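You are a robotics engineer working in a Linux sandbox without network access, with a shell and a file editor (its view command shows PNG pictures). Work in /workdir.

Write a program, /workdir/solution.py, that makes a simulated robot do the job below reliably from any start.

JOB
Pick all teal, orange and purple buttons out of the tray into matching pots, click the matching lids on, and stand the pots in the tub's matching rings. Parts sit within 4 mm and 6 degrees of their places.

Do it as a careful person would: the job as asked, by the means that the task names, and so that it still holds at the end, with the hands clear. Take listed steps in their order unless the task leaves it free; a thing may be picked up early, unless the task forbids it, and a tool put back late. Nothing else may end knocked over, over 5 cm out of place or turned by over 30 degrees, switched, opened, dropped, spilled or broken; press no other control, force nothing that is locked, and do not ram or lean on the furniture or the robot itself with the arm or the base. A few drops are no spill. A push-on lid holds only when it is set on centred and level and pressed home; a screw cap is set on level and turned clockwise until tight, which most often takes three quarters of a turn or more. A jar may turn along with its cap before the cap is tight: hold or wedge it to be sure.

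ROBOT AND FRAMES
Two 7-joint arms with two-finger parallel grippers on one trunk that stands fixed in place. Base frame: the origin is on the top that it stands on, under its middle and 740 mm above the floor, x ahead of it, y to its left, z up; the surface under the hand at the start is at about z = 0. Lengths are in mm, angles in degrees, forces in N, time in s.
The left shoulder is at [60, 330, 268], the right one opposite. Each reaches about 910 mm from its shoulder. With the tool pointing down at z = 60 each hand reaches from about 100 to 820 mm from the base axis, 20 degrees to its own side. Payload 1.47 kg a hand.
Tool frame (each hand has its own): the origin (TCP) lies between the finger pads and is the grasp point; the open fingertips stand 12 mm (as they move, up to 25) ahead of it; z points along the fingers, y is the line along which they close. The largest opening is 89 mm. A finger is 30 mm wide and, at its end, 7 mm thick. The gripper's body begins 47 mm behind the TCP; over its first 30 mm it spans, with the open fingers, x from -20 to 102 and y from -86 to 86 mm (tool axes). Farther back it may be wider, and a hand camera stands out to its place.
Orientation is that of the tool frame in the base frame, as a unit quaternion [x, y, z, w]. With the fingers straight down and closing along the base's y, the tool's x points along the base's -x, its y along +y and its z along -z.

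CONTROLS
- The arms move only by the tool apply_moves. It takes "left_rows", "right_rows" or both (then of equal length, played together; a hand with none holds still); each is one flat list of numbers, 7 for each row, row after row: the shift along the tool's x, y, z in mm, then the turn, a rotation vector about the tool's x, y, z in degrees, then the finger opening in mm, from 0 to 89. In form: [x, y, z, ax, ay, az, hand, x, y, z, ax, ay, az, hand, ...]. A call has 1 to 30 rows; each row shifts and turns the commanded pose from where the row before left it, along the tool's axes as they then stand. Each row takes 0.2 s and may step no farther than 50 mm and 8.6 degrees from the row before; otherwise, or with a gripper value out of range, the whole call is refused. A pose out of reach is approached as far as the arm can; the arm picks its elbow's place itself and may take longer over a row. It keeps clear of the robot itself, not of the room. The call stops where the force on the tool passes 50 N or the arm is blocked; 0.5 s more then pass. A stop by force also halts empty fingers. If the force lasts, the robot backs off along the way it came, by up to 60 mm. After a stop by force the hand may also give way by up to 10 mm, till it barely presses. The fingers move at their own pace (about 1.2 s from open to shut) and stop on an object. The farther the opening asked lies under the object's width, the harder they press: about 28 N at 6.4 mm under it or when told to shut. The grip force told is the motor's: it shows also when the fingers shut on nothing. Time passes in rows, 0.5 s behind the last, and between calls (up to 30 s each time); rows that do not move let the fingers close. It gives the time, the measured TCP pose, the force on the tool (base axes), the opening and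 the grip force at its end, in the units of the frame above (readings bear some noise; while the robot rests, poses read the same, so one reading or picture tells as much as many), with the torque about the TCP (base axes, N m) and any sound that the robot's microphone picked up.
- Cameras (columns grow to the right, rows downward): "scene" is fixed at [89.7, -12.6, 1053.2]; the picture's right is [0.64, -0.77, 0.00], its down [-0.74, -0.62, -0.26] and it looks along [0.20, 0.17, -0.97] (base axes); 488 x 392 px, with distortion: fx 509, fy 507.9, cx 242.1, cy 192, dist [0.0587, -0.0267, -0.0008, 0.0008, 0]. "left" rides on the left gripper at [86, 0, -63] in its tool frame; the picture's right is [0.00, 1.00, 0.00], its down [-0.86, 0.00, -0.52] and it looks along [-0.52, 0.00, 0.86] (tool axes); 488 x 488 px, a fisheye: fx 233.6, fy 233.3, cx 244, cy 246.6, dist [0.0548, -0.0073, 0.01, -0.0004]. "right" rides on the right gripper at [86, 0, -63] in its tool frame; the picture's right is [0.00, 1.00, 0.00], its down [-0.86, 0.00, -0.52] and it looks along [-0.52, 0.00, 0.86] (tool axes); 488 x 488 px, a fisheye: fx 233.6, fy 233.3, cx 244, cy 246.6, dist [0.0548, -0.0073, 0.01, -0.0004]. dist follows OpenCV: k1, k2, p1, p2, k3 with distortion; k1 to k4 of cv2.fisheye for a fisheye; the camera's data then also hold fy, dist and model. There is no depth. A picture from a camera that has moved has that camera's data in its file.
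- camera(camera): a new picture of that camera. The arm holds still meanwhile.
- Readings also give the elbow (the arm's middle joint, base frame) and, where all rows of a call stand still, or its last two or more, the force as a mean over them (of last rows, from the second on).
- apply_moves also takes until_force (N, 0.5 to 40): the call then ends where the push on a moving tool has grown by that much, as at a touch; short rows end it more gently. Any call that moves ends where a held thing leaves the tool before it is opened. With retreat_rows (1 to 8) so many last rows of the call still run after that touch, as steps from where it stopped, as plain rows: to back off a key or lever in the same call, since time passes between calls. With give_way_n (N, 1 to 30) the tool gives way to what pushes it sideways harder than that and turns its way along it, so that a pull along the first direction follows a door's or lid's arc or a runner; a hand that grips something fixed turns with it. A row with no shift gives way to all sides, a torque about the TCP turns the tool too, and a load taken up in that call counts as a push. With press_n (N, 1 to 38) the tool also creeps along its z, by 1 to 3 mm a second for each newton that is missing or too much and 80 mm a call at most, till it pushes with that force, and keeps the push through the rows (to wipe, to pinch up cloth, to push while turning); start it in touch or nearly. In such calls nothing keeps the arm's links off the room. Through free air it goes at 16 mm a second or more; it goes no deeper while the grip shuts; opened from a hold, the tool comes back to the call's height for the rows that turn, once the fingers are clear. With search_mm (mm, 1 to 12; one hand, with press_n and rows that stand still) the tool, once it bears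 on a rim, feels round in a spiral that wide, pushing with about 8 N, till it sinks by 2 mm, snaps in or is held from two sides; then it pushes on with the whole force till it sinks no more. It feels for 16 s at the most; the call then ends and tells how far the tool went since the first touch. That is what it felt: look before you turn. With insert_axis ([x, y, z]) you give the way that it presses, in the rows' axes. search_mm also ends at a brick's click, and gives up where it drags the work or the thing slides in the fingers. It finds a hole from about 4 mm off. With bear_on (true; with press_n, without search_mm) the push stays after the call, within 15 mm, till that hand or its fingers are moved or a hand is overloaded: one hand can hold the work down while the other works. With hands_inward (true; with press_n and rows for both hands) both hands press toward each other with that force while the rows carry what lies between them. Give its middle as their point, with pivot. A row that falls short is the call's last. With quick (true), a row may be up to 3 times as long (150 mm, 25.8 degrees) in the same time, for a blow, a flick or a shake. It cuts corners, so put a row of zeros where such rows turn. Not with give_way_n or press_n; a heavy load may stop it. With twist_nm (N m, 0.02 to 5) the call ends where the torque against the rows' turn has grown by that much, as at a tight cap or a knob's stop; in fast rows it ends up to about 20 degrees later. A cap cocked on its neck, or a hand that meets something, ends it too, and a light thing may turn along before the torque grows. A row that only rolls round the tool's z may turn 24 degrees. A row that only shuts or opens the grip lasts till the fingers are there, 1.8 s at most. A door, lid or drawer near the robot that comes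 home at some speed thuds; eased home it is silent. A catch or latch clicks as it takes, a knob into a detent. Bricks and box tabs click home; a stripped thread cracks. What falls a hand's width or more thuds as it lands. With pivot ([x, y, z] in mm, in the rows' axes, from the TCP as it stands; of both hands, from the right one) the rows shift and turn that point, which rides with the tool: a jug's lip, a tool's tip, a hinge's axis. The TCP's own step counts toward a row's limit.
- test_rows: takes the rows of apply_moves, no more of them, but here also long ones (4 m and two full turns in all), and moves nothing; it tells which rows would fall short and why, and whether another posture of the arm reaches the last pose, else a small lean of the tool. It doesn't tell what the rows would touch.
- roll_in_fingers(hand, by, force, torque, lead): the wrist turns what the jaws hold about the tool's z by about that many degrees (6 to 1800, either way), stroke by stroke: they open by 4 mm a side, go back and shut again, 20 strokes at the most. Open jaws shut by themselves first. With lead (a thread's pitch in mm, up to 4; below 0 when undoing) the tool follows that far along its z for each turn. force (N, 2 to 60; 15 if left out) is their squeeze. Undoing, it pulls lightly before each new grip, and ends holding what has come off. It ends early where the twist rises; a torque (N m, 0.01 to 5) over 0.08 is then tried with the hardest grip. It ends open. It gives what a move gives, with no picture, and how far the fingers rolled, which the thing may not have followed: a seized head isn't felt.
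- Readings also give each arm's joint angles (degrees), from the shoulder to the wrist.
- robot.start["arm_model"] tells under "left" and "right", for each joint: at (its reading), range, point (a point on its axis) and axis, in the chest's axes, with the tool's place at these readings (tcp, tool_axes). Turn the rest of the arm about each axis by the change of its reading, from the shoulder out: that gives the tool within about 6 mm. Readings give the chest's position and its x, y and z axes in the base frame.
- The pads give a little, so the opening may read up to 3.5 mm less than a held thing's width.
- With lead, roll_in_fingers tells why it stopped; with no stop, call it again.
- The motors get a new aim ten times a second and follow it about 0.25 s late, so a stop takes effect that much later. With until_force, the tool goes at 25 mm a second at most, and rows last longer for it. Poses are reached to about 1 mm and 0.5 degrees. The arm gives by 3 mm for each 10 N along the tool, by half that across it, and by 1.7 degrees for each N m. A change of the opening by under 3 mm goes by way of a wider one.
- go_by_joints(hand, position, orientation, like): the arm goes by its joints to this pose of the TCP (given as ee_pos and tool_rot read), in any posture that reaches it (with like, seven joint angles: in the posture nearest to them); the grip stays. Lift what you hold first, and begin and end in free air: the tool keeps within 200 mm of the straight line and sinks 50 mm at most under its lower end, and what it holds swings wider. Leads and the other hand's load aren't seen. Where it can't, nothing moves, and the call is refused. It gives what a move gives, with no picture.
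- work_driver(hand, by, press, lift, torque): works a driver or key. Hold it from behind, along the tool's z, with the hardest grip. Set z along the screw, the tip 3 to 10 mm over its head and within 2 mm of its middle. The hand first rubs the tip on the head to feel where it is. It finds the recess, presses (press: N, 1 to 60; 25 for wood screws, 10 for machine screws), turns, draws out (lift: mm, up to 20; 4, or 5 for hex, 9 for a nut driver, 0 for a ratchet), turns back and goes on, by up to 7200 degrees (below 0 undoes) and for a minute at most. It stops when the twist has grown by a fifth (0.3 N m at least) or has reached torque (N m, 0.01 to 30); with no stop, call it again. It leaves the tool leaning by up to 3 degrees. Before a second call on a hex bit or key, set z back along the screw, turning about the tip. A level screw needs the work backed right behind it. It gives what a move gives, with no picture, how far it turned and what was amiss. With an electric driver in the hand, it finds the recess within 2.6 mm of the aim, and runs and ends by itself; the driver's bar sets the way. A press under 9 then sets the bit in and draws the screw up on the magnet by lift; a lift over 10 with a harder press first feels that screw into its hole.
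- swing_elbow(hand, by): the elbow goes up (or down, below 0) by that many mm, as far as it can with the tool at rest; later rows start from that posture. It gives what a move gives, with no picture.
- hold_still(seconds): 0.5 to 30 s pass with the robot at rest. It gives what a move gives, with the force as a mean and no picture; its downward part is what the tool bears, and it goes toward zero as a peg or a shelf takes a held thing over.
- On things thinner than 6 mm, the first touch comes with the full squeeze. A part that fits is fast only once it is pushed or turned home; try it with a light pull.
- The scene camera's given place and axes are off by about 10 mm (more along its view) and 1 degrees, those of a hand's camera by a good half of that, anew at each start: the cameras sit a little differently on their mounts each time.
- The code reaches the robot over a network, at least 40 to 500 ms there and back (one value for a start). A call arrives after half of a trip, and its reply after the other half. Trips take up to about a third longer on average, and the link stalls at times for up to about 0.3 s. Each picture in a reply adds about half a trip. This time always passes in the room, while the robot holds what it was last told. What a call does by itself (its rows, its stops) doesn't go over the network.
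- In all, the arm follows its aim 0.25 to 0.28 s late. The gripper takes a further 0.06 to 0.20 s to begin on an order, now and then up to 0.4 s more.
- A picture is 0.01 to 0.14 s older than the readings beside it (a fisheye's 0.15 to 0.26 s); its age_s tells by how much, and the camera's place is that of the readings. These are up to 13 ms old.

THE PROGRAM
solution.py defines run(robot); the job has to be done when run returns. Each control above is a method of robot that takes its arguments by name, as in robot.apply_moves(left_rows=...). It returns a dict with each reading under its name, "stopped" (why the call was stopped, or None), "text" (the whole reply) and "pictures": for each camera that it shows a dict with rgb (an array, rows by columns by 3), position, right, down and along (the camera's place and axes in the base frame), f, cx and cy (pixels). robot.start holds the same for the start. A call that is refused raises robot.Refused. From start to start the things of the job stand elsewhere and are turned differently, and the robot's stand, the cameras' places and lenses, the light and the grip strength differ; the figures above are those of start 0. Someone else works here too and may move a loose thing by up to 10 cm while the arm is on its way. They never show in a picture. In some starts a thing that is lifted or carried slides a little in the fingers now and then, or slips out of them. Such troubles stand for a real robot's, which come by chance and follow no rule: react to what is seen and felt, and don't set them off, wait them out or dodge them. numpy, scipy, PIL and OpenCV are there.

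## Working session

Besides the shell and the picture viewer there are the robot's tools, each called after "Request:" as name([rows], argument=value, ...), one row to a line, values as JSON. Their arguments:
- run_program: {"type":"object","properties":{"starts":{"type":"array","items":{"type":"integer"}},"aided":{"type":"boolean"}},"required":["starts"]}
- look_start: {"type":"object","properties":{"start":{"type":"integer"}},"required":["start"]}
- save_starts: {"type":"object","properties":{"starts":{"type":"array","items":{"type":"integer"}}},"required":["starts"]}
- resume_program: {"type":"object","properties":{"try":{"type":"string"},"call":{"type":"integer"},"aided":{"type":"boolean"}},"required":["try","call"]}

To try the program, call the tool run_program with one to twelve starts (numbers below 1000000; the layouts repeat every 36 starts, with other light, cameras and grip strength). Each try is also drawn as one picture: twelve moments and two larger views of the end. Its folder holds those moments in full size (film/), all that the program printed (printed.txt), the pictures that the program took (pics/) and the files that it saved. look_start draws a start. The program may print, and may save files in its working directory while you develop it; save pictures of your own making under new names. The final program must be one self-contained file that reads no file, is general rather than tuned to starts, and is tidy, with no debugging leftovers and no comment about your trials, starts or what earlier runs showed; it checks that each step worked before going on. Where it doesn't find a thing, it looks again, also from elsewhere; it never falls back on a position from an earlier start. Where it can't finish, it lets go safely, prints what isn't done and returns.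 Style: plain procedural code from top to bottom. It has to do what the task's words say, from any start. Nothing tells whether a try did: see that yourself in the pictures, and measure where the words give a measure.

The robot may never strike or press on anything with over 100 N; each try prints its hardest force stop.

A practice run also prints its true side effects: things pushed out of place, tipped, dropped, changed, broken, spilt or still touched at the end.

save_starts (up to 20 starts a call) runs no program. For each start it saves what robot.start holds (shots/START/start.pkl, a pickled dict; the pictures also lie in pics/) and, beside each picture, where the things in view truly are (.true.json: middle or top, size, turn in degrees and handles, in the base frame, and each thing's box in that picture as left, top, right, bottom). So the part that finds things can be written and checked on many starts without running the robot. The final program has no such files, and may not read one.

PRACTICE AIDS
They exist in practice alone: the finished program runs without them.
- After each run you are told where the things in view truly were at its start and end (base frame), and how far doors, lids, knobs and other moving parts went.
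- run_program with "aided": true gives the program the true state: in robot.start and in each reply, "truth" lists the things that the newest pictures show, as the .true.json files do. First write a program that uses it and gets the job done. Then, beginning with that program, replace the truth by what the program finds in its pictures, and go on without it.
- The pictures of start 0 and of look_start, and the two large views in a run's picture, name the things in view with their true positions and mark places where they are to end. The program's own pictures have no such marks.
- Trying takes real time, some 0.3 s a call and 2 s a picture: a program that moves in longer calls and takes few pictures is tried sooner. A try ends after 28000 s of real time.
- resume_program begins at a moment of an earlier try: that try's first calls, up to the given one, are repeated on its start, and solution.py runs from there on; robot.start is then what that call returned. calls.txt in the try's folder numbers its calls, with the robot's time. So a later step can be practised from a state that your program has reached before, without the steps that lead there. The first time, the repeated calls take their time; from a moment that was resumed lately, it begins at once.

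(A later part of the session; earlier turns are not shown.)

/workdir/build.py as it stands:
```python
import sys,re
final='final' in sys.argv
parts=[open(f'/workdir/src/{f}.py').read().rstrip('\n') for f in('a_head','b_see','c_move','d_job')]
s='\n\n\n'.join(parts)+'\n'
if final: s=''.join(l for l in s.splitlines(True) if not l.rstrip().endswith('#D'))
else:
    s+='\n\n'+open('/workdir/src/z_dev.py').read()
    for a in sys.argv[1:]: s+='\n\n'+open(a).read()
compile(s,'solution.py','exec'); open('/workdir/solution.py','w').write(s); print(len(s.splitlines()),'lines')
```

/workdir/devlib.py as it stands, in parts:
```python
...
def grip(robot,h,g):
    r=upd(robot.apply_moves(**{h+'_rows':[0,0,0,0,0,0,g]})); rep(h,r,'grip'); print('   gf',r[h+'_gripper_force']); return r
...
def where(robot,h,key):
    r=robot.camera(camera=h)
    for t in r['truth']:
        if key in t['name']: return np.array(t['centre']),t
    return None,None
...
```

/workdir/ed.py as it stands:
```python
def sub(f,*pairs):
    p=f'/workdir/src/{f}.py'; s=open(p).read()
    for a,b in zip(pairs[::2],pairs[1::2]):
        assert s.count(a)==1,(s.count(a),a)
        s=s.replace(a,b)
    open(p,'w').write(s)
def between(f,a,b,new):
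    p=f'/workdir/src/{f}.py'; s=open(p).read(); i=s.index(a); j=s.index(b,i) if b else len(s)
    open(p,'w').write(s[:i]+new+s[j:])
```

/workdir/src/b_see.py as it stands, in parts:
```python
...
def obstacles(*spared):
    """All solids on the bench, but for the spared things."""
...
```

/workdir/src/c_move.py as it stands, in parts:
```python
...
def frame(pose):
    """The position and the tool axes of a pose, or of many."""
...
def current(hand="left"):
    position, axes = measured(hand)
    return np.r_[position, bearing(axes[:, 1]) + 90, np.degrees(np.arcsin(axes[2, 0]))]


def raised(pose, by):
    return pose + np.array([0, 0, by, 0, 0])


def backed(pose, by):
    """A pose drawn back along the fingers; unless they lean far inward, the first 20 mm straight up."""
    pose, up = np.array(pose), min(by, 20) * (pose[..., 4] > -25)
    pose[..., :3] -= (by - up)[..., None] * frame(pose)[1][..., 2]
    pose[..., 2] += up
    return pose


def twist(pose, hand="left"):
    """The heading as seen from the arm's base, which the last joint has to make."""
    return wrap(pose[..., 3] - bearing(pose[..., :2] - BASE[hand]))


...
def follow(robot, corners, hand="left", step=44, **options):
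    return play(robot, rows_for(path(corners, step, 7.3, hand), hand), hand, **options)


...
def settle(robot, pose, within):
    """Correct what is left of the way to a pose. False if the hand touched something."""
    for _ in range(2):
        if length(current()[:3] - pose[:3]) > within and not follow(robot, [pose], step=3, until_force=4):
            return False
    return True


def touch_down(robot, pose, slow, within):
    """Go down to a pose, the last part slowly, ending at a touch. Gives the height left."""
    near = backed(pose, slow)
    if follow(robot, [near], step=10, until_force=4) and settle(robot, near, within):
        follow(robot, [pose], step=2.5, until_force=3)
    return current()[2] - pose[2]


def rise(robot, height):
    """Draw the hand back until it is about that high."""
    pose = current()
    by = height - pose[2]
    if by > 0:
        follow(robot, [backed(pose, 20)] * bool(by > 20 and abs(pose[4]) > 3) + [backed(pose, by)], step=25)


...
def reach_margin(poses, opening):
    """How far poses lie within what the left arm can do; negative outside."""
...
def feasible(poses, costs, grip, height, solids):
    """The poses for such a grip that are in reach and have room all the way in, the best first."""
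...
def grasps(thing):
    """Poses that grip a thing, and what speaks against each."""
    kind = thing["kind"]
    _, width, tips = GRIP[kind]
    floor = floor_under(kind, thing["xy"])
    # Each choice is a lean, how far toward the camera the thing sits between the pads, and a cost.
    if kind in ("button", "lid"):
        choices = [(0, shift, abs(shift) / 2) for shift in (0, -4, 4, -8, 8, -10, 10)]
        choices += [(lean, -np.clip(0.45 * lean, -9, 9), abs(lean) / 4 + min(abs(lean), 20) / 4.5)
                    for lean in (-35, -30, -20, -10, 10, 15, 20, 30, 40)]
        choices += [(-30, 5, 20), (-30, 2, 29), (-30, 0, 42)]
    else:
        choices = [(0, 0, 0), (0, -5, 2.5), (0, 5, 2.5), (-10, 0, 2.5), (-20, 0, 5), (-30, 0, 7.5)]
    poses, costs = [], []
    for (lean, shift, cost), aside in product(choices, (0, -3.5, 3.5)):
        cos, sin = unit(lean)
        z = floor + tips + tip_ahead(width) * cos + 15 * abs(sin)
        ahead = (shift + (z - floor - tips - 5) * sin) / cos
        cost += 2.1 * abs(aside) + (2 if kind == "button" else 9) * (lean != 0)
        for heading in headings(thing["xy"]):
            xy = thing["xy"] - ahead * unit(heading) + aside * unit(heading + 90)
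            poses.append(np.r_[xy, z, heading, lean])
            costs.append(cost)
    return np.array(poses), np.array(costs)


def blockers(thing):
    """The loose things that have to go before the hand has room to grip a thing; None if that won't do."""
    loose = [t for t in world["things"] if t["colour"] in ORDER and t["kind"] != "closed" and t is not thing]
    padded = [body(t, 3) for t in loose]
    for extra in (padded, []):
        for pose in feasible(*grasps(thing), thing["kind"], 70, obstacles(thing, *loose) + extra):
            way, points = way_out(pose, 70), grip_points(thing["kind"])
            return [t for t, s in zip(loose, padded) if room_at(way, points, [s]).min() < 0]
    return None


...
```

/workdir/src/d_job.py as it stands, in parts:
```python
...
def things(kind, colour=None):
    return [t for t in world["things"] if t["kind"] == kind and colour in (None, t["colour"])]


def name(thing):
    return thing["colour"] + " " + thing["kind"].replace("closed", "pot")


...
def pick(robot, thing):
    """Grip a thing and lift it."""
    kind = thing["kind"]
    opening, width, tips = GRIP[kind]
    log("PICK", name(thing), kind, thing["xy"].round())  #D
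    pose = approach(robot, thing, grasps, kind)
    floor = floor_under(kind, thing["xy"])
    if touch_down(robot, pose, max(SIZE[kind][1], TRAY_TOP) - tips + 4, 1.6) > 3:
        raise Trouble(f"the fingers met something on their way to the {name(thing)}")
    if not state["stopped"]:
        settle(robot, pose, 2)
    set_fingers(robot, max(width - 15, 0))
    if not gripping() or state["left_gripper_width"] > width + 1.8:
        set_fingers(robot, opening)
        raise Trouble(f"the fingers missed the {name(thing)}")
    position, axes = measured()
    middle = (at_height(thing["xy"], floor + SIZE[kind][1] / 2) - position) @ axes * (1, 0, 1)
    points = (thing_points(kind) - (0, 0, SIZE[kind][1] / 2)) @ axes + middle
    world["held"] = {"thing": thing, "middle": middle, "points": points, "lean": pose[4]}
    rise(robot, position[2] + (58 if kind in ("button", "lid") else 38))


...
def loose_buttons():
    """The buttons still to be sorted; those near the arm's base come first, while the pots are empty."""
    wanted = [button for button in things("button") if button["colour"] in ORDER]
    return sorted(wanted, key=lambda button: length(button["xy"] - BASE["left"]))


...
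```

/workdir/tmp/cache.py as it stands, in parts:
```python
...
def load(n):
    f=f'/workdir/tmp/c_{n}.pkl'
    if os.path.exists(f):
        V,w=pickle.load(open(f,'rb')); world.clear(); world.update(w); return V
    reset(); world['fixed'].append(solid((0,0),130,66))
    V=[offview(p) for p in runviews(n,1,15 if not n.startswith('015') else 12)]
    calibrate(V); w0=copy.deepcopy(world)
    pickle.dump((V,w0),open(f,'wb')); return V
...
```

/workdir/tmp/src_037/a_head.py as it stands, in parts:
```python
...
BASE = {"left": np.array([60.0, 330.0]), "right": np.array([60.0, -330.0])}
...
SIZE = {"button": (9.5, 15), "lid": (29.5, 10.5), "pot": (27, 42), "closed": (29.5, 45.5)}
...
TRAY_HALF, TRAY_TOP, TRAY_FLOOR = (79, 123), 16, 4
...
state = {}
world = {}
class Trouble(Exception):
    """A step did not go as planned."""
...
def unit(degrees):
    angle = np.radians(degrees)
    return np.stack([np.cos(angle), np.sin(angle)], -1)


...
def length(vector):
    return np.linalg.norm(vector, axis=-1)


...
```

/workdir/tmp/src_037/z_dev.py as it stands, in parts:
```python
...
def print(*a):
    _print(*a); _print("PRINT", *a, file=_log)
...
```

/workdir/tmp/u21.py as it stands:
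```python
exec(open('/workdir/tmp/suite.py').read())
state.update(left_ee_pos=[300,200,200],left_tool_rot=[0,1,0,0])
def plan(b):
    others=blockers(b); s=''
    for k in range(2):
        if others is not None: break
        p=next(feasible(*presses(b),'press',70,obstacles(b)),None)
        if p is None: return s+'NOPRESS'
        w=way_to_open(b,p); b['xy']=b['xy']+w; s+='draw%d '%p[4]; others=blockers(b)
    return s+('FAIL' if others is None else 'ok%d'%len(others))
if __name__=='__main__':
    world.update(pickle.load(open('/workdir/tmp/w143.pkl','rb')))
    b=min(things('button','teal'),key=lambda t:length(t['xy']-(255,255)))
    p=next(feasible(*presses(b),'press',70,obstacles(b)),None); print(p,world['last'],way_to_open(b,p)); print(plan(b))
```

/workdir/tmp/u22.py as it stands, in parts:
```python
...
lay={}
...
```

Request:
run_program(starts=[383,385,387,388,389,394,386,376,395,371,392,367])

```text
start 383: the program ran to its end; ended at 607 s after 483 calls; force stops 0; side effects: none; picture: runs/038_start383/film.png
truly, at the start (base frame, mm): order tub middle [445.0, 120.0, 12.0], turned -90.0 degrees; teal button pot middle [348.0, 331.0, 21.0], turned 84.0 degrees; teal coat button middle [293.0, -197.0, 7.0], turned 97.0 degrees; teal coat button middle [140.0, 96.0, 7.0], turned -97.0 degrees; teal coat button middle [281.0, 364.0, 7.0], turned 174.0 degrees; teal coat button middle [173.0, -6.0, 7.0], turned 17.0 degrees; orange button pot middle [506.0, 374.0, 21.0], turned -151.0 degrees; orange coat button middle [314.0, -142.0, 7.0], turned 2.0 degrees; orange coat button middle [487.0, -113.0, 7.0], turned 139.0 degrees; orange coat button middle [275.0, 290.0, 7.0], turned 70.0 degrees; orange coat button middle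 [348.0, 209.0, 11.0], turned -156.0 degrees; purple button pot middle [137.0, 224.0, 21.0], turned -22.0 degrees; purple coat button middle [397.0, -127.0, 7.0], turned -105.0 degrees; purple coat button middle [176.0, 52.0, 7.0], turned 122.0 degrees; purple coat button middle [332.0, 30.0, 11.0], turned 90.0 degrees; teal snap lid middle [292.0, -72.0, 5.0], turned 96.0 degrees
truly, at the end (base frame, mm): order tub middle [444.0, 120.0, 12.0], turned -90.0 degrees; teal button pot middle [444.0, 194.0, 24.0], turned 64.0 degrees; orange button pot middle [444.0, 120.0, 24.0], turned 176.0 degrees; purple button pot middle [445.0, 46.0, 24.0], turned 67.0 degrees; teal snap lid middle [444.0, 194.0, 43.0], turned 136.0 degrees; orange snap lid middle [444.0, 120.0, 43.0], turned 115.0 degrees; purple snap lid middle [445.0, 46.0, 43.0], turned -161.0 degrees; medium teal button middle [261.0, 474.0, 14.0], turned 90.0 degrees; small teal button middle [261.0, 416.0, 14.0], turned 90.0 degrees; large black button middle [317.0, 474.0, 14.0], turned 90.0 degrees; large orange button middle [317.0, 416.0, 14.0], turned 90.0 degrees; button block middle [345.0, 445.0, 6.0], turned -90.0 degrees; small black button middle [373.0, 474.0, 14.0], turned 90.0 degrees; small orange button middle [373.0, 416.0, 14.0], turned 90.0 degrees; small pink button middle [429.0, 474.0, 14.0], turned 90.0 degrees; empty shade card middle [335.0, 650.0, 7.0], turned -90.0 degrees
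Looking again: the fingers missed the orange button
Done.

start 385: the program ran to its end; ended at 791 s after 503 calls; force stops 0; side effects: none; picture: runs/038_start385/film.png
truly, at the start (base frame, mm): order tub middle [445.0, 120.0, 12.0], turned -90.0 degrees; teal button pot middle [205.0, 345.0, 21.0], turned -95.0 degrees; teal coat button middle [328.0, -176.0, 7.0], turned 166.0 degrees; teal coat button middle [176.0, 81.0, 7.0], turned -42.0 degrees; teal coat button middle [259.0, 175.0, 11.0], turned 93.0 degrees; teal coat button middle [139.0, 167.0, 7.0], turned 6.0 degrees; orange button pot middle [422.0, 301.0, 21.0], turned -174.0 degrees; orange coat button middle [220.0, 286.0, 7.0], turned 91.0 degrees; orange coat button middle [332.0, 200.0, 11.0], turned 19.0 degrees; orange coat button middle [360.0, 348.0, 7.0], turned 116.0 degrees; orange coat button middle [481.0, -100.0, 7.0], turned -178.0 degrees; purple button pot middle [285.0, 328.0, 21.0], turned -77.0 degrees; purple coat button middle [193.0, -57.0, 7.0], turned -109.0 degrees; purple coat button middle [168.0, 226.0, 7.0], turned -63.0 degrees; purple coat button middle [291.0, 207.0, 11.0], turned -93.0 degrees; teal snap lid middle [484.0, -168.0, 5.0], turned 172.0 degrees
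truly, at the end (base frame, mm): order tub middle [445.0, 120.0, 12.0], turned -90.0 degrees; teal button pot middle [444.0, 193.0, 24.0], turned -160.0 degrees; orange button pot middle [444.0, 120.0, 24.0], turned 162.0 degrees; purple button pot middle [444.0, 46.0, 24.0], turned -114.0 degrees; teal snap lid middle [444.0, 193.0, 43.0], turned -157.0 degrees; orange snap lid middle [444.0, 120.0, 43.0], turned -65.0 degrees; purple snap lid middle [444.0, 46.0, 43.0], turned -12.0 degrees; medium teal button middle [261.0, 474.0, 14.0], turned 90.0 degrees; small teal button middle [261.0, 416.0, 14.0], turned 90.0 degrees; large black button middle [317.0, 474.0, 14.0], turned 90.0 degrees; large orange button middle [317.0, 416.0, 14.0], turned 90.0 degrees; button block middle [345.0, 445.0, 6.0], turned -90.0 degrees; small black button middle [373.0, 474.0, 14.0], turned 90.0 degrees; small orange button middle [373.0, 416.0, 14.0], turned 90.0 degrees; small pink button middle [429.0, 474.0, 14.0], turned 90.0 degrees; empty shade card middle [335.0, 650.0, 7.0], turned -90.0 degrees
Looking again: the fingers met something on their way to the orange button
Done.

start 387: the program ran to its end; ended at 552 s after 440 calls; force stops 0; side effects: none; picture: runs/038_start387/film.png
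truly, at the start (base frame, mm): order tub middle [441.0, 161.0, 12.0], turned -90.0 degrees; teal button pot middle [371.0, 382.0, 21.0], turned -80.0 degrees; teal coat button middle [100.0, 108.0, 7.0], turned -77.0 degrees; teal coat button middle [287.0, 215.0, 11.0], turned -174.0 degrees; teal coat button middle [228.0, 308.0, 7.0], turned -58.0 degrees; teal coat button middle [160.0, 276.0, 7.0], turned 58.0 degrees; orange button pot middle [468.0, 377.0, 21.0], turned -104.0 degrees; orange coat button middle [164.0, 153.0, 7.0], turned 124.0 degrees; orange coat button middle [414.0, 312.0, 7.0], turned -83.0 degrees; orange coat button middle [105.0, 152.0, 7.0], turned 129.0 degrees; orange coat button middle [294.0, 72.0, 11.0], turned 116.0 degrees; purple button pot middle [220.0, 364.0, 21.0], turned 102.0 degrees; purple coat button middle [164.0, 226.0, 7.0], turned 90.0 degrees; purple coat button middle [286.0, 407.0, 7.0], turned 96.0 degrees; purple coat button middle [350.0, 308.0, 7.0], turned -110.0 degrees; teal snap lid middle [193.0, -23.0, 5.0], turned 68.0 degrees
truly, at the end (base frame, mm): order tub middle [441.0, 161.0, 12.0], turned -90.0 degrees; teal button pot middle [442.0, 236.0, 24.0], turned -104.0 degrees; teal coat button middle [425.0, 241.0, 15.0], turned 73.0 degrees; teal coat button middle [442.0, 251.0, 13.0], turned -76.0 degrees; orange button pot middle [441.0, 161.0, 24.0], turned -95.0 degrees; purple button pot middle [441.0, 87.0, 24.0], turned 67.0 degrees; teal snap lid middle [442.0, 236.0, 43.0], turned 123.0 degrees; orange snap lid middle [441.0, 161.0, 43.0], turned -168.0 degrees; purple snap lid middle [441.0, 87.0, 43.0], turned 3.0 degrees; small teal button middle [261.0, 466.0, 14.0], turned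 90.0 degrees; medium teal button middle [261.0, 524.0, 14.0], turned 90.0 degrees; large orange button middle [317.0, 466.0, 14.0], turned 90.0 degrees; large black button middle [317.0, 524.0, 14.0], turned 90.0 degrees; button block middle [345.0, 495.0, 6.0], turned -90.0 degrees; small orange button middle [373.0, 466.0, 14.0], turned 90.0 degrees; small black button middle [373.0, 524.0, 14.0], turned 90.0 degrees
Done.

start 388: the program ran to its end; ended at 798 s after 501 calls; force stops 0; side effects: none; picture: runs/038_start388/film.png
truly, at the start (base frame, mm): order tub middle [445.0, 120.0, 12.0], turned -90.0 degrees; teal button pot middle [347.0, 299.0, 21.0], turned -76.0 degrees; teal coat button middle [385.0, -58.0, 7.0], turned -105.0 degrees; teal coat button middle [279.0, 279.0, 7.0], turned 12.0 degrees; teal coat button middle [363.0, 106.0, 11.0], turned -88.0 degrees; teal coat button middle [146.0, 188.0, 7.0], turned 7.0 degrees; orange button pot middle [453.0, 294.0, 21.0], turned -88.0 degrees; orange coat button middle [284.0, 341.0, 7.0], turned -40.0 degrees; orange coat button middle [342.0, 194.0, 11.0], turned -155.0 degrees; orange coat button middle [183.0, 11.0, 7.0], turned -138.0 degrees; orange coat button middle [297.0, -115.0, 7.0], turned 160.0 degrees; purple button pot middle [201.0, 336.0, 21.0], turned 40.0 degrees; purple coat button middle [164.0, 101.0, 7.0], turned 60.0 degrees; purple coat button middle [386.0, 360.0, 7.0], turned 92.0 degrees; purple coat button middle [253.0, -84.0, 7.0], turned -113.0 degrees; teal snap lid middle [490.0, -166.0, 5.0], turned -15.0 degrees
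truly, at the end (base frame, mm): order tub middle [444.0, 120.0, 12.0], turned -90.0 degrees; teal button pot middle [444.0, 194.0, 24.0], turned -88.0 degrees; teal coat button middle [433.0, 204.0, 13.0], turned 49.0 degrees; orange button pot middle [444.0, 119.0, 24.0], turned -112.0 degrees; purple button pot middle [445.0, 45.0, 24.0], turned -19.0 degrees; teal snap lid middle [444.0, 194.0, 43.0], turned 26.0 degrees; orange snap lid middle [444.0, 119.0, 43.0], turned -161.0 degrees; purple snap lid middle [445.0, 45.0, 43.0], turned 130.0 degrees; medium teal button middle [261.0, 474.0, 14.0], turned 90.0 degrees; small teal button middle [261.0, 416.0, 14.0], turned 90.0 degrees; large black button middle [317.0, 474.0, 14.0], turned 90.0 degrees; large orange button middle [317.0, 416.0, 14.0], turned 90.0 degrees; button block middle [345.0, 445.0, 6.0], turned -90.0 degrees; small black button middle [373.0, 474.0, 14.0], turned 90.0 degrees; small orange button middle [373.0, 416.0, 14.0], turned 90.0 degrees; small pink button middle [429.0, 474.0, 14.0], turned 90.0 degrees
Looking again: the fingers missed the orange button
Done.

start 389: the program ran to its end; ended at 712 s after 442 calls; force stops 0; side effects: none; picture: runs/038_start389/film.png
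truly, at the start (base frame, mm): order tub middle [449.0, 109.0, 12.0], turned -90.0 degrees; teal button pot middle [372.0, 347.0, 21.0], turned 113.0 degrees; teal coat button middle [206.0, -123.0, 7.0], turned -18.0 degrees; teal coat button middle [157.0, 268.0, 7.0], turned -83.0 degrees; teal coat button middle [118.0, 29.0, 7.0], turned -6.0 degrees; teal coat button middle [334.0, 8.0, 11.0], turned 15.0 degrees; orange button pot middle [478.0, 328.0, 21.0], turned -108.0 degrees; orange coat button middle [168.0, 212.0, 7.0], turned -172.0 degrees; orange coat button middle [160.0, 15.0, 7.0], turned -179.0 degrees; orange coat button middle [163.0, 91.0, 7.0], turned -154.0 degrees; orange coat button middle [304.0, -137.0, 7.0], turned -127.0 degrees; purple button pot middle [222.0, 329.0, 21.0], turned 143.0 degrees; purple coat button middle [301.0, 339.0, 7.0], turned 50.0 degrees; purple coat button middle [323.0, 126.0, 11.0], turned -4.0 degrees; purple coat button middle [122.0, 115.0, 7.0], turned 149.0 degrees; teal snap lid middle [388.0, -225.0, 5.0], turned 89.0 degrees
truly, at the end (base frame, mm): order tub middle [445.0, 109.0, 12.0], turned -93.0 degrees; teal button pot middle [449.0, 184.0, 24.0], turned 86.0 degrees; orange button pot middle [445.0, 108.0, 24.0], turned -137.0 degrees; purple button pot middle [441.0, 35.0, 24.0], turned 38.0 degrees; teal snap lid middle [449.0, 184.0, 43.0], turned 125.0 degrees; orange snap lid middle [445.0, 108.0, 43.0], turned 114.0 degrees; purple snap lid middle [441.0, 35.0, 43.0], turned 88.0 degrees; medium teal button middle [261.0, 474.0, 14.0], turned 90.0 degrees; small teal button middle [261.0, 416.0, 14.0], turned 90.0 degrees; large black button middle [317.0, 474.0, 14.0], turned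 90.0 degrees; large orange button middle [317.0, 416.0, 14.0], turned 90.0 degrees; button block middle [345.0, 445.0, 6.0], turned -90.0 degrees; small black button middle [373.0, 474.0, 14.0], turned 90.0 degrees; small orange button middle [373.0, 416.0, 14.0], turned 90.0 degrees; small pink button middle [429.0, 474.0, 14.0], turned 90.0 degrees; empty shade card middle [335.0, 650.0, 7.0], turned -90.0 degrees
Done.

start 394: the program ran to its end; ended at 551 s after 420 calls; force stops 0; side effects: none; picture: runs/038_start394/film.png
truly, at the start (base frame, mm): order tub middle [441.0, 135.0, 12.0], turned -88.0 degrees; teal button pot middle [363.0, 316.0, 21.0], turned -75.0 degrees; teal coat button middle [173.0, 362.0, 7.0], turned 87.0 degrees; teal coat button middle [346.0, 125.0, 11.0], turned -71.0 degrees; teal coat button middle [223.0, 40.0, 11.0], turned 75.0 degrees; teal coat button middle [279.0, 365.0, 7.0], turned -6.0 degrees; orange button pot middle [458.0, 324.0, 21.0], turned 37.0 degrees; orange coat button middle [415.0, -21.0, 7.0], turned -166.0 degrees; orange coat button middle [181.0, 139.0, 7.0], turned 151.0 degrees; orange coat button middle [100.0, 108.0, 7.0], turned 20.0 degrees; orange coat button middle [375.0, -36.0, 7.0], turned 80.0 degrees; purple button pot middle [283.0, 300.0, 21.0], turned -87.0 degrees; purple coat button middle [342.0, -101.0, 7.0], turned -63.0 degrees; purple coat button middle [227.0, 126.0, 11.0], turned 140.0 degrees; purple coat button middle [149.0, 25.0, 7.0], turned 117.0 degrees; teal snap lid middle [261.0, -67.0, 5.0], turned 96.0 degrees
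truly, at the end (base frame, mm): order tub middle [441.0, 135.0, 12.0], turned -88.0 degrees; teal button pot middle [439.0, 209.0, 24.0], turned -91.0 degrees; orange button pot middle [440.0, 134.0, 24.0], turned 10.0 degrees; purple button pot middle [443.0, 61.0, 24.0], turned -114.0 degrees; teal snap lid middle [439.0, 209.0, 43.0], turned -179.0 degrees; orange snap lid middle [440.0, 134.0, 43.0], turned -141.0 degrees; purple snap lid middle [443.0, 61.0, 43.0], turned 38.0 degrees; medium teal button middle [261.0, 474.0, 14.0], turned 90.0 degrees; small teal button middle [261.0, 416.0, 14.0], turned 90.0 degrees; large black button middle [317.0, 474.0, 14.0], turned 90.0 degrees; large orange button middle [317.0, 416.0, 14.0], turned 90.0 degrees; button block middle [345.0, 445.0, 6.0], turned -90.0 degrees; small black button middle [373.0, 474.0, 14.0], turned 90.0 degrees; small orange button middle [373.0, 416.0, 14.0], turned 90.0 degrees; small pink button middle [429.0, 474.0, 14.0], turned 90.0 degrees; empty shade card middle [335.0, 650.0, 7.0], turned -90.0 degrees
Done.

start 386: the program ran to its end; ended at 1031 s after 808 calls; force stops 0; side effects: none; picture: runs/038_start386/film.png
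truly, at the start (base frame, mm): order tub middle [445.0, 120.0, 12.0], turned -90.0 degrees; teal button pot middle [369.0, 341.0, 21.0], turned -85.0 degrees; teal coat button middle [478.0, -46.0, 7.0], turned 46.0 degrees; teal coat button middle [229.0, 278.0, 7.0], turned -7.0 degrees; teal coat button middle [96.0, 135.0, 7.0], turned 79.0 degrees; teal coat button middle [374.0, -64.0, 7.0], turned -121.0 degrees; orange button pot middle [541.0, 289.0, 21.0], turned 99.0 degrees; orange coat button middle [336.0, 40.0, 11.0], turned -74.0 degrees; orange coat button middle [218.0, 329.0, 7.0], turned -89.0 degrees; orange coat button middle [373.0, -149.0, 7.0], turned 116.0 degrees; orange coat button middle [153.0, 324.0, 7.0], turned -166.0 degrees; purple button pot middle [288.0, 312.0, 21.0], turned -92.0 degrees; purple coat button middle [200.0, 157.0, 7.0], turned 12.0 degrees; purple coat button middle [191.0, -52.0, 7.0], turned -83.0 degrees; purple coat button middle [236.0, -119.0, 7.0], turned -26.0 degrees; teal snap lid middle [285.0, -58.0, 5.0], turned 89.0 degrees
truly, at the end (base frame, mm): order tub middle [445.0, 120.0, 12.0], turned -90.0 degrees; teal button pot middle [369.0, 342.0, 21.0], turned -85.0 degrees; teal coat button middle [387.0, 343.0, 24.0], turned 100.0 degrees; teal coat button middle [369.0, 330.0, 10.0], turned 56.0 degrees; teal coat button middle [378.0, 347.0, 10.0], turned 146.0 degrees; teal coat button middle [359.0, 353.0, 12.0], turned -59.0 degrees; orange button pot middle [541.0, 289.0, 21.0], turned 99.0 degrees; orange coat button middle [546.0, 295.0, 10.0], turned 48.0 degrees; orange coat button middle [535.0, 276.0, 10.0], turned -4.0 degrees; orange coat button middle [526.0, 293.0, 12.0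], turned -7.0 degrees; orange coat button middle [140.0, 326.0, 7.0], turned -158.0 degrees; purple button pot middle [424.0, 289.0, 21.0], turned -44.0 degrees; purple coat button middle [434.0, 278.0, 10.0], turned -109.0 degrees; purple coat button middle [419.0, 298.0, 12.0], turned 87.0 degrees; purple coat button middle [411.0, 281.0, 10.0], turned -73.0 degrees; teal snap lid middle [285.0, -58.0, 5.0], turned 89.0 degrees
Looking again: the arm was stopped: stopped in row 1 (left hand): the held thing left the tool; the commanded pose is now the measured one
Looking again: the fingers missed the orange button
Looking again: there is no free way for the hand with the orange button
Looking again: there is no free way for the hand with the orange button
Looking again: there is no free way for the hand with the orange button
Looking again: there is no free way for the hand with the orange button
Looking again: there is no free way for the hand with the orange button
Looking again: there is no free way for the hand with the orange button
Looking again: there is no free way for the hand with the orange button
Looking again: there is no free way for the hand with the orange button
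Looking again: there is no free way for the hand with the orange button
Giving up: there is no free way for the hand with the orange button
Not done: one orange button lies loose; not all orange buttons were seen to go into their pot; the teal lid is not on; the orange lid is not on; the purple lid is not on; the teal pot is not in its ring; the orange pot is not in its ring; the purple pot is not in its ring

start 376: the program ran to its end; ended at 680 s after 428 calls; force stops 0; side effects: none; picture: runs/038_start376/film.png
truly, at the start (base frame, mm): order tub middle [445.0, 120.0, 12.0], turned -90.0 degrees; teal button pot middle [374.0, 305.0, 21.0], turned -93.0 degrees; teal coat button middle [315.0, 14.0, 11.0], turned 20.0 degrees; teal coat button middle [141.0, 106.0, 7.0], turned 112.0 degrees; teal coat button middle [372.0, -55.0, 7.0], turned -114.0 degrees; teal coat button middle [442.0, 281.0, 7.0], turned 97.0 degrees; orange button pot middle [475.0, 347.0, 21.0], turned -86.0 degrees; orange coat button middle [248.0, -45.0, 7.0], turned 12.0 degrees; orange coat button middle [123.0, 14.0, 7.0], turned -108.0 degrees; orange coat button middle [157.0, 154.0, 7.0], turned -94.0 degrees; orange coat button middle [148.0, 57.0, 7.0], turned -72.0 degrees; purple button pot middle [291.0, 330.0, 21.0], turned -64.0 degrees; purple coat button middle [157.0, 273.0, 7.0], turned -111.0 degrees; purple coat button middle [148.0, 319.0, 7.0], turned -124.0 degrees; purple coat button middle [340.0, 112.0, 11.0], turned 76.0 degrees; teal snap lid middle [286.0, -157.0, 5.0], turned -62.0 degrees
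truly, at the end (base frame, mm): order tub middle [445.0, 120.0, 12.0], turned -90.0 degrees; teal button pot middle [445.0, 195.0, 24.0], turned -109.0 degrees; orange button pot middle [445.0, 120.0, 24.0], turned -116.0 degrees; purple button pot middle [445.0, 45.0, 24.0], turned -100.0 degrees; teal snap lid middle [445.0, 195.0, 43.0], turned 34.0 degrees; orange snap lid middle [445.0, 120.0, 43.0], turned -177.0 degrees; purple snap lid middle [445.0, 45.0, 43.0], turned -96.0 degrees; medium teal button middle [261.0, 474.0, 14.0], turned 90.0 degrees; small teal button middle [261.0, 416.0, 14.0], turned 90.0 degrees; large black button middle [317.0, 474.0, 14.0], turned 90.0 degrees; large orange button middle [317.0, 416.0, 14.0], turned 90.0 degrees; button block middle [345.0, 445.0, 6.0], turned -90.0 degrees; small black button middle [373.0, 474.0, 14.0], turned 90.0 degrees; small orange button middle [373.0, 416.0, 14.0], turned 90.0 degrees; small pink button middle [429.0, 474.0, 14.0], turned 90.0 degrees; empty shade card middle [335.0, 650.0, 7.0], turned -90.0 degrees
Done.

start 395: the program ran to its end; ended at 792 s after 508 calls; force stops 0; side effects: none; picture: runs/038_start395/film.png
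truly, at the start (base frame, mm): order tub middle [440.0, 126.0, 12.0], turned -92.0 degrees; teal button pot middle [356.0, 316.0, 21.0], turned -99.0 degrees; teal coat button middle [342.0, 204.0, 11.0], turned 167.0 degrees; teal coat button middle [311.0, -189.0, 7.0], turned 137.0 degrees; teal coat button middle [255.0, 255.0, 7.0], turned 133.0 degrees; teal coat button middle [356.0, -149.0, 7.0], turned -88.0 degrees; orange button pot middle [449.0, 328.0, 21.0], turned 40.0 degrees; orange coat button middle [180.0, 111.0, 7.0], turned 173.0 degrees; orange coat button middle [390.0, -102.0, 7.0], turned -148.0 degrees; orange coat button middle [132.0, 238.0, 7.0], turned 157.0 degrees; orange coat button middle [178.0, 280.0, 7.0], turned 108.0 degrees; purple button pot middle [279.0, 329.0, 21.0], turned -178.0 degrees; purple coat button middle [221.0, 315.0, 7.0], turned -87.0 degrees; purple coat button middle [251.0, 98.0, 11.0], turned -77.0 degrees; purple coat button middle [168.0, 52.0, 7.0], turned -55.0 degrees; teal snap lid middle [274.0, -66.0, 5.0], turned 87.0 degrees
truly, at the end (base frame, mm): order tub middle [439.0, 127.0, 12.0], turned -93.0 degrees; teal button pot middle [441.0, 201.0, 24.0], turned -114.0 degrees; orange button pot middle [439.0, 126.0, 24.0], turned 13.0 degrees; purple button pot middle [435.0, 52.0, 24.0], turned 105.0 degrees; teal snap lid middle [441.0, 201.0, 43.0], turned 160.0 degrees; orange snap lid middle [439.0, 126.0, 43.0], turned -45.0 degrees; purple snap lid middle [435.0, 52.0, 43.0], turned -42.0 degrees; medium teal button middle [261.0, 474.0, 14.0], turned 90.0 degrees; small teal button middle [261.0, 416.0, 14.0], turned 90.0 degrees; large black button middle [317.0, 474.0, 14.0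], turned 90.0 degrees; large orange button middle [317.0, 416.0, 14.0], turned 90.0 degrees; button block middle [345.0, 445.0, 6.0], turned -90.0 degrees; small black button middle [373.0, 474.0, 14.0], turned 90.0 degrees; small orange button middle [373.0, 416.0, 14.0], turned 90.0 degrees; small pink button middle [429.0, 474.0, 14.0], turned 90.0 degrees; empty shade card middle [335.0, 650.0, 7.0], turned -90.0 degrees
Looking again: the load slipped from the fingers
Done.

start 371: the program ran to its end; ended at 550 s after 425 calls; force stops 0; side effects: none; picture: runs/038_start371/film.png
truly, at the start (base frame, mm): order tub middle [453.0, 5.0, 12.0], turned -88.0 degrees; teal button pot middle [388.0, 208.0, 21.0], turned -87.0 degrees; teal coat button middle [351.0, 21.0, 11.0], turned 116.0 degrees; teal coat button middle [509.0, -291.0, 7.0], turned 162.0 degrees; teal coat button middle [504.0, 286.0, 7.0], turned -68.0 degrees; teal coat button middle [172.0, 31.0, 7.0], turned 169.0 degrees; orange button pot middle [470.0, 202.0, 21.0], turned 84.0 degrees; orange coat button middle [146.0, -96.0, 7.0], turned -24.0 degrees; orange coat button middle [116.0, 198.0, 7.0], turned -38.0 degrees; orange coat button middle [201.0, -147.0, 7.0], turned -3.0 degrees; orange coat button middle [160.0, 143.0, 7.0], turned 80.0 degrees; purple button pot middle [273.0, 211.0, 21.0], turned -83.0 degrees; purple coat button middle [200.0, 130.0, 7.0], turned 131.0 degrees; purple coat button middle [162.0, -205.0, 7.0], turned -10.0 degrees; purple coat button middle [224.0, -68.0, 11.0], turned 55.0 degrees; teal snap lid middle [271.0, -172.0, 5.0], turned 58.0 degrees
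truly, at the end (base frame, mm): order tub middle [453.0, 5.0, 12.0], turned -88.0 degrees; teal button pot middle [451.0, 78.0, 24.0], turned -100.0 degrees; orange button pot middle [454.0, 5.0, 24.0], turned 62.0 degrees; purple button pot middle [457.0, -70.0, 24.0], turned -99.0 degrees; teal snap lid middle [451.0, 78.0, 43.0], turned 142.0 degrees; orange snap lid middle [454.0, 5.0, 43.0], turned 111.0 degrees; purple snap lid middle [457.0, -70.0, 43.0], turned 45.0 degrees; medium teal button middle [261.0, 374.0, 14.0], turned 90.0 degrees; empty shade card middle [335.0, 550.0, 7.0], turned -90.0 degrees; large black button middle [317.0, 374.0, 14.0], turned 90.0 degrees; small teal button middle [261.0, 316.0, 14.0], turned 90.0 degrees; small black button middle [373.0, 374.0, 14.0], turned 90.0 degrees; button block middle [345.0, 345.0, 6.0], turned -90.0 degrees; large orange button middle [317.0, 316.0, 14.0], turned 90.0 degrees; small orange button middle [373.0, 316.0, 14.0], turned 90.0 degrees; small pink button middle [429.0, 374.0, 14.0], turned 90.0 degrees
Done.

start 392: the program ran to its end; ended at 646 s after 462 calls; force stops 0; side effects: none; picture: runs/038_start392/film.png
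truly, at the start (base frame, mm): order tub middle [453.0, 1.0, 12.0], turned -88.0 degrees; teal button pot middle [588.0, 291.0, 21.0], turned 145.0 degrees; teal coat button middle [229.0, 14.0, 11.0], turned -16.0 degrees; teal coat button middle [328.0, -284.0, 7.0], turned -79.0 degrees; teal coat button middle [255.0, 162.0, 7.0], turned -112.0 degrees; teal coat button middle [387.0, -162.0, 7.0], turned 24.0 degrees; orange button pot middle [337.0, 234.0, 21.0], turned 98.0 degrees; orange coat button middle [115.0, 82.0, 7.0], turned -126.0 degrees; orange coat button middle [217.0, 203.0, 7.0], turned -147.0 degrees; orange coat button middle [347.0, -71.0, 11.0], turned -40.0 degrees; orange coat button middle [354.0, -212.0, 7.0], turned 16.0 degrees; purple button pot middle [106.0, 151.0, 21.0], turned 174.0 degrees; purple coat button middle [253.0, 251.0, 7.0], turned 146.0 degrees; purple coat button middle [175.0, -137.0, 7.0], turned -14.0 degrees; purple coat button middle [271.0, -184.0, 7.0], turned -107.0 degrees; teal snap lid middle [407.0, -328.0, 5.0], turned -159.0 degrees
truly, at the end (base frame, mm): order tub middle [453.0, 1.0, 12.0], turned -88.0 degrees; teal button pot middle [451.0, 76.0, 24.0], turned 87.0 degrees; orange button pot middle [453.0, 1.0, 24.0], turned 86.0 degrees; purple button pot middle [456.0, -73.0, 24.0], turned -55.0 degrees; teal snap lid middle [451.0, 76.0, 43.0], turned -40.0 degrees; orange snap lid middle [453.0, 1.0, 43.0], turned -140.0 degrees; purple snap lid middle [456.0, -73.0, 43.0], turned -10.0 degrees; medium teal button middle [261.0, 374.0, 14.0], turned 90.0 degrees; empty shade card middle [335.0, 550.0, 7.0], turned -90.0 degrees; large black button middle [317.0, 374.0, 14.0], turned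 90.0 degrees; small teal button middle [261.0, 316.0, 14.0], turned 90.0 degrees; small black button middle [373.0, 374.0, 14.0], turned 90.0 degrees; button block middle [345.0, 345.0, 6.0], turned -90.0 degrees; large orange button middle [317.0, 316.0, 14.0], turned 90.0 degrees; small orange button middle [373.0, 316.0, 14.0], turned 90.0 degrees; small pink button middle [429.0, 374.0, 14.0], turned 90.0 degrees
Done.

start 367: the program ran to its end; ended at 612 s after 438 calls; force stops 0; side effects: none; picture: runs/038_start367/film.png
truly, at the start (base frame, mm): order tub middle [457.0, 36.0, 12.0], turned -91.0 degrees; teal button pot middle [370.0, 210.0, 21.0], turned -90.0 degrees; teal coat button middle [273.0, 213.0, 7.0], turned 120.0 degrees; teal coat button middle [136.0, 197.0, 7.0], turned 136.0 degrees; teal coat button middle [167.0, -85.0, 7.0], turned 112.0 degrees; teal coat button middle [345.0, 123.0, 11.0], turned 12.0 degrees; orange button pot middle [461.0, 211.0, 21.0], turned -93.0 degrees; orange coat button middle [249.0, 253.0, 7.0], turned 105.0 degrees; orange coat button middle [347.0, -5.0, 11.0], turned -178.0 degrees; orange coat button middle [172.0, 18.0, 7.0], turned -4.0 degrees; orange coat button middle [487.0, 303.0, 7.0], turned -23.0 degrees; purple button pot middle [555.0, 313.0, 21.0], turned 86.0 degrees; purple coat button middle [119.0, -51.0, 7.0], turned -145.0 degrees; purple coat button middle [302.0, 166.0, 7.0], turned 46.0 degrees; purple coat button middle [187.0, 195.0, 7.0], turned -120.0 degrees; teal snap lid middle [225.0, -176.0, 5.0], turned 100.0 degrees
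truly, at the end (base frame, mm): order tub middle [457.0, 35.0, 12.0], turned -91.0 degrees; teal button pot middle [458.0, 110.0, 24.0], turned -99.0 degrees; orange button pot middle [458.0, 35.0, 24.0], turned -112.0 degrees; purple button pot middle [456.0, -40.0, 24.0], turned 45.0 degrees; teal snap lid middle [458.0, 110.0, 43.0], turned 148.0 degrees; orange snap lid middle [458.0, 35.0, 43.0], turned 161.0 degrees; purple snap lid middle [456.0, -40.0, 43.0], turned -136.0 degrees; medium teal button middle [261.0, 374.0, 14.0], turned 90.0 degrees; empty shade card middle [335.0, 550.0, 7.0], turned -90.0 degrees; large black button middle [317.0, 374.0, 14.0], turned 90.0 degrees; small teal button middle [261.0, 316.0, 14.0], turned 90.0 degrees; small black button middle [373.0, 374.0, 14.0], turned 90.0 degrees; button block middle [345.0, 345.0, 6.0], turned -90.0 degrees; large orange button middle [317.0, 316.0, 14.0], turned 90.0 degrees; small orange button middle [373.0, 316.0, 14.0], turned 90.0 degrees; small pink button middle [429.0, 374.0, 14.0], turned 90.0 degrees
Done.
```

```bash
cd /workdir && f=runs/038_start386/log.txt; n=$(grep -n -m1 PRINT $f | cut -d: -f1); sed -n "$((n-14)),$((n+3))p" $f | cut -c1-260 | sed 's/left hand out of reach, approached as far as the arm can/OOR/; s/(left hand): the force on the tool changed by as much as was asked.*/FORCE/'; n=$(grep -n -m1 "fingers missed" $f | cut -d: -f1); sed -n "$((n-12)),$((n+1))p" $f | cut -c1-260 | sed 's/left hand out of reach, approached as far as the arm can/OOR/; s/(left hand): the force on the tool changed by as much as was asked.*/FORCE/'; echo;  f=runs/038_start395/log.txt; n=$(grep -n -m1 PRINT $f | cut -d: -f1); sed -n "$((n-9)),$((n+2))p" $f | cut -c1-200;  f=runs/038_start385/log.txt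; n=$(grep -n -m1 PRINT $f | cut -d: -f1); sed -n "$((n-6)),$((n))p" $f | cut -c1-200
```

```text
56    thing pink button [249. 207.] 0.98 
56    thing black button [333. 165.] 0.97 
56    thing black button [289. 120.] 0.96 
56 PICK orange button button [154. 324.]
79    . l swing  [248.3, 470.2, 238.3, 270.0, 0.2] w 88.7 Fz 0.9 [-21, -51, -12, 154, -9, 76, -116]  ['OOR: row 1']
83    . l 13  [310.1, 312.9, 190.2, -3.3, 0.3] w 31.8 Fz 0.0 [-29, -51, 29, 159, 24, 69, -22]  
84    . l joints  [309.2, 313.8, 189.6, -3.4, -0.1] w 31.8 Fz 0.0 [1, -44, 1, 160, 1, 64, 0]  
87    . l 6  [199.7, 342.4, 91.2, 16.0, -29.9] w 31.8 Fz 0.1 [-7, -26, -3, 166, 2, 70, 5]  
87 over [166. 331.  30.  16. -30.] twist 16.0 room 3.4 margin 4.0
87   locate pic 16 orange button fit 1.00 share 0.68 shift [ 0.9 -0.1]
90    . l 7 {'until_force': 4} [177.6, 333.3, 46.8, 16.4, -30.0] w 31.8 Fz -0.4 [-5, -22, -2, 172, 3, 59, 5]  
91    . l 2 {'until_force': 4} [175.6, 334.7, 46.4, 16.4, -30.0] w 31.8 Fz 0.6 [-6, -22, -3, 173, 3, 59, 5]  
94    . l 9 {'until_force': 3} [166.9, 331.6, 30.9, 16.4, -30.0] w 31.8 Fz -0.2 [-5, -20, -2, 175, 3, 54, 5]  
96    . l 1  [166.7, 331.6, 31.3, 16.4, -30.1] w 4.3 Fz 0.6 [-5, -20, -2, 175, 3, 54, 5] stopped in row 1 (left hand): the held thing left the tool; the commanded pose is now the measured one ['stopped in row 1 (left hand): the held thing left the tool; the co
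PRINT Looking again: the arm was stopped: stopped in row 1 (left hand): the held thing left the tool; the commanded pose is now the measured one
98    . l 7  [214.0, 346.5, 117.8, 16.4, -30.1] w 4.3 Fz -0.2 [-7, -27, -3, 161, 1, 75, 5]  
98 SURVEY 2
101    . l 12  [411.1, 664.9, 217.4, 84.0, -0.3] w 88.9 Fz -0.1 [-26, 3, -17, 114, 1, 62, 39]  
444    . l 1  [423.2, 289.8, 38.3, 103.4, 0.0] w 66.0 Fz -0.6 [-18, 3, 24, 150, -3, 26, 112]  
446    . l 4  [423.4, 289.4, 100.6, 103.4, 0.1] w 66.0 Fz 0.1 [-17, -8, 24, 148, 5, 38, 105]  
446 PICK orange button button [146. 325.]
450    . l 16  [308.6, 316.3, 188.1, -3.6, 0.2] w 32.7 Fz 0.3 [3, -45, 0, 160, 0, 64, 0]  
451    . l joints  [309.8, 315.2, 189.4, -3.4, 0.2] w 32.7 Fz 0.8 [3, -44, 0, 160, 0, 64, 0]  
453    . l 6  [193.3, 321.5, 90.9, -3.4, -30.2] w 32.3 Fz 0.2 [3, -27, 0, 167, 0, 70, 0]  
453 over [160. 324.  30.  -3. -30.] twist 0.0 room 10.7 margin 1.0
453   locate pic 63 orange button fit 1.00 share 0.68 shift [0.1 0.1]
456    . l 7 {'until_force': 4} [170.1, 324.0, 47.9, -3.6, -30.0] w 32.3 Fz 0.0 [3, -23, 0, 173, 0, 60, 0]  
459    . l 10 {'until_force': 3} [160.1, 324.0, 31.0, -3.0, -30.2] w 32.3 Fz -0.6 [3, -21, 0, 176, 0, 55, 0]  
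462    . l 1  [161.1, 323.9, 31.6, -3.1, -29.9] w 0.4 Fz 4.8 [3, -21, 0, 176, 0, 55, 0]  
464    . l 1  [160.9, 323.9, 31.7, -3.1, -29.9] w 31.9 Fz -0.4 [3, -21, 0, 176, 0, 55, 0]  
PRINT Looking again: the fingers missed the orange button
466    . l 7  [210.4, 320.8, 117.1, -3.1, -30.0] w 31.9 Fz -0.2 [3, -28, 0, 162, 0, 76, 0]  

335 PICK orange button button [ 390. -101.]
341    . l 12  [389.0, -101.9, 98.5, -82.8, 0.1] w 31.6 Fz 0.2 [60, 22, -8, 109, 4, 47, -33]  
341 over [ 390. -101.   26.  -83.    0.] twist -30.0 room 20.1 margin 121.0
341   locate pic 42 orange button fit 0.95 share 0.68 shift [0.7 0.8]
345    . l 7 {'until_force': 4} [390.5, -102.0, 43.7, -82.7, 0.2] w 31.6 Fz -0.9 [59, 28, -7, 111, 4, 40, -33]  
346    . l 2 {'until_force': 4} [389.4, -102.8, 45.2, -82.3, -0.3] w 31.6 Fz -0.6 [59, 28, -6, 110, 5, 41, -33]  
349    . l 9 {'until_force': 3} [390.4, -100.7, 26.3, -82.8, 0.2] w 31.6 Fz 0.3 [58, 30, -6, 111, 5, 37, -33]  
350    . l 1  [390.3, -100.7, 26.3, -82.8, 0.2] w 19.0 Fz 0.1 [58, 30, -6, 111, 5, 37, -33]  
352    . l 4  [391.1, -102.3, 84.3, -82.8, 0.1] w 3.0 Fz -0.1 [58, 24, -6, 109, 4, 46, -33]  
PRINT Looking again: the load slipped from the fingers
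354    . l 1  [391.1, -102.3, 84.1, -82.8, 0.1] w 32.5 Fz 0.2 [58, 24, -6, 109, 4, 46, -33]  
355    . l 3  [390.9, -102.7, 130.3, -82.8, 0.1] w 32.5 Fz 0.5 [58, 20, -6, 107, 2, 52, -32]  
310 PICK orange button button [332. 201.]
316    . l 13  [331.5, 200.4, 99.3, -85.5, 0.1] w 32.6 Fz 0.1 [25, -20, 0, 161, 0, 39, -60]  
316 over [332. 201.  30. -85.   0.] twist -60.0 room 9.2 margin 89.0
316   locate pic 38 orange button fit 1.00 share 0.88 shift [0.8 0.1]
320    . l 7 {'until_force': 4} [332.2, 199.8, 49.2, -85.5, 0.1] w 32.6 Fz -0.8 [25, -10, 0, 163, 0, 26, -59]  
322    . l 9 {'until_force': 3} [332.7, 199.3, 40.3, -85.1, -0.1] w 32.6 Fz -0.7 [25, -7, 0, 162, 0, 25, -59] stopped in row 6 (left hand): the force on the tool changed by as much as was asked; the c
PRINT Looking again: the fingers met something on their way to the orange button
```

```bash
cd /workdir && grep "thing orange button" runs/038_start385/log.txt | cut -c1-60 | tr '\n' ';'; cat > tmp/e5.py <<'E'
from ed import *
between('c_move','def backed(pose, by):','def twist','''def backed(pose, by):
    """A pose drawn back along the fingers; the first 20 mm go straight up, or flat from far inward."""
    pose, first, start = np.array(pose), min(by, 20), np.array(pose)
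    start[..., 4] = np.where(pose[..., 4] > -25, 0, -45)
    pose[..., :3] -= first * frame(start)[1][..., 2] + (by - first) * frame(pose)[1][..., 2]
    return pose


''')
sub('c_move','def rise(robot, height):','''def slide_in(robot, pose):
    """By the arm's base, feel for the bench and slide in as far as the arm goes. Gives the height left."""
    outward = np.r_[unit(pose[3]), 0, 0, 0]
    if touch_down(robot, raised(pose + 4 * outward, -3), 20, 1.6) < 6:
        follow(robot, [raised(current(), 0.6) - 8 * outward], step=1.5, until_force=5)
    return current()[2] - pose[2]


def rise(robot, height):''','(-35, -30, -20, -10, 10,','(-30, -20, -10, 10,','(-30, 5, 20), (-30, 2, 29), (-30, 0, 42)]','(-30, 5, 20), (-30, 2, 29), (-30, -1, 42)]',
'''    for extra in (padded, []):
        for pose in feasible(*grasps(thing), thing["kind"], 70, obstacles(thing, *loose) + extra):
''','''    poses, costs = grasps(thing)
    # Making room is better than a poor grip.
    for good, extra in ((costs < 23, padded), (costs < np.inf, [])):
        for pose in feasible(poses[good], costs[good], thing["kind"], 70, obstacles(thing, *loose) + extra):
''')
sub('d_job','''    if touch_down(robot, pose, max(SIZE[kind][1], TRAY_TOP) - tips + 4, 1.6) > 3:
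        raise Trouble(f"the fingers met something on their way to the {name(thing)}")
    if not state["stopped"]:
        settle(robot, pose, 2)
''','''    if kind in ("button", "lid") and pose[4] < -25 and reach_margin(pose, opening) < 20:
        short = slide_in(robot, pose)
    else:
        short = touch_down(robot, pose, max(SIZE[kind][1], TRAY_TOP) - tips + 4, 1.6)
        if not state["stopped"]:
            settle(robot, pose, 2)
    if short > 3:
        raise Trouble(f"the fingers met something on their way to the {name(thing)}")
''')
E
PYTHONPATH=. python3 tmp/e5.py && python3 build.py && cat > tmp/u26.py <<'E'
exec(open('/workdir/tmp/u22.py').read().split("def job")[0])
for L in range(36):
    world.clear(); world.update(pickle.load(open(f'/workdir/tmp/ws_{lay[L]}.pkl','rb'))); world['failed']=[]; o=''
    for t in loose_buttons()+things('lid'):
        b=blockers(t); r=length(t['xy']-BASE['left'])
        if b is None: o+=' %s(%d,%d) NONE'%(t['kind'][0],*t['xy'])
        elif b or r<105:
            p=next(feasible(*grasps(t),t['kind'],70,obstacles(t,*b)),None)
            o+=' %sL%.0f<%s>[%d tw%d off%.0f m%.0f r%.0f]'%(t['kind'][0],r,''.join(x['kind'][0] for x in b),p[4],twist(p),length(p[:2]-t['xy']),reach_margin(p,32),world['last'][1])
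        if t['kind']=='button': world['things']=[u for u in world['things'] if u is not t]
    if o: print(L,o)
E
python3 tmp/u26.py
```

```text
63    thing orange button [481. -99.] 1.00 ;63    thing orange button [360. 349.] 1.00 ;63    thing orange button [220. 287.] 1.00 ;63    thing orange button [332. 201.] 1.00 ;373    thing orange button [481. -99.] 1.00 ;373    thing orange button [308. 221.] 1.00 ;1452 lines
13  b(351,10) NONE
16  bL89<p>[-30 tw0 off12 m3 r7]
22  bL101<>[-30 tw0 off4 m14 r7]
26  bL95<p>[-30 tw0 off8 m9 r13]
30  b(357,14) NONE
31  bL95<>[-30 tw-9 off4 m17 r8]
35  b(254,252) NONE
```

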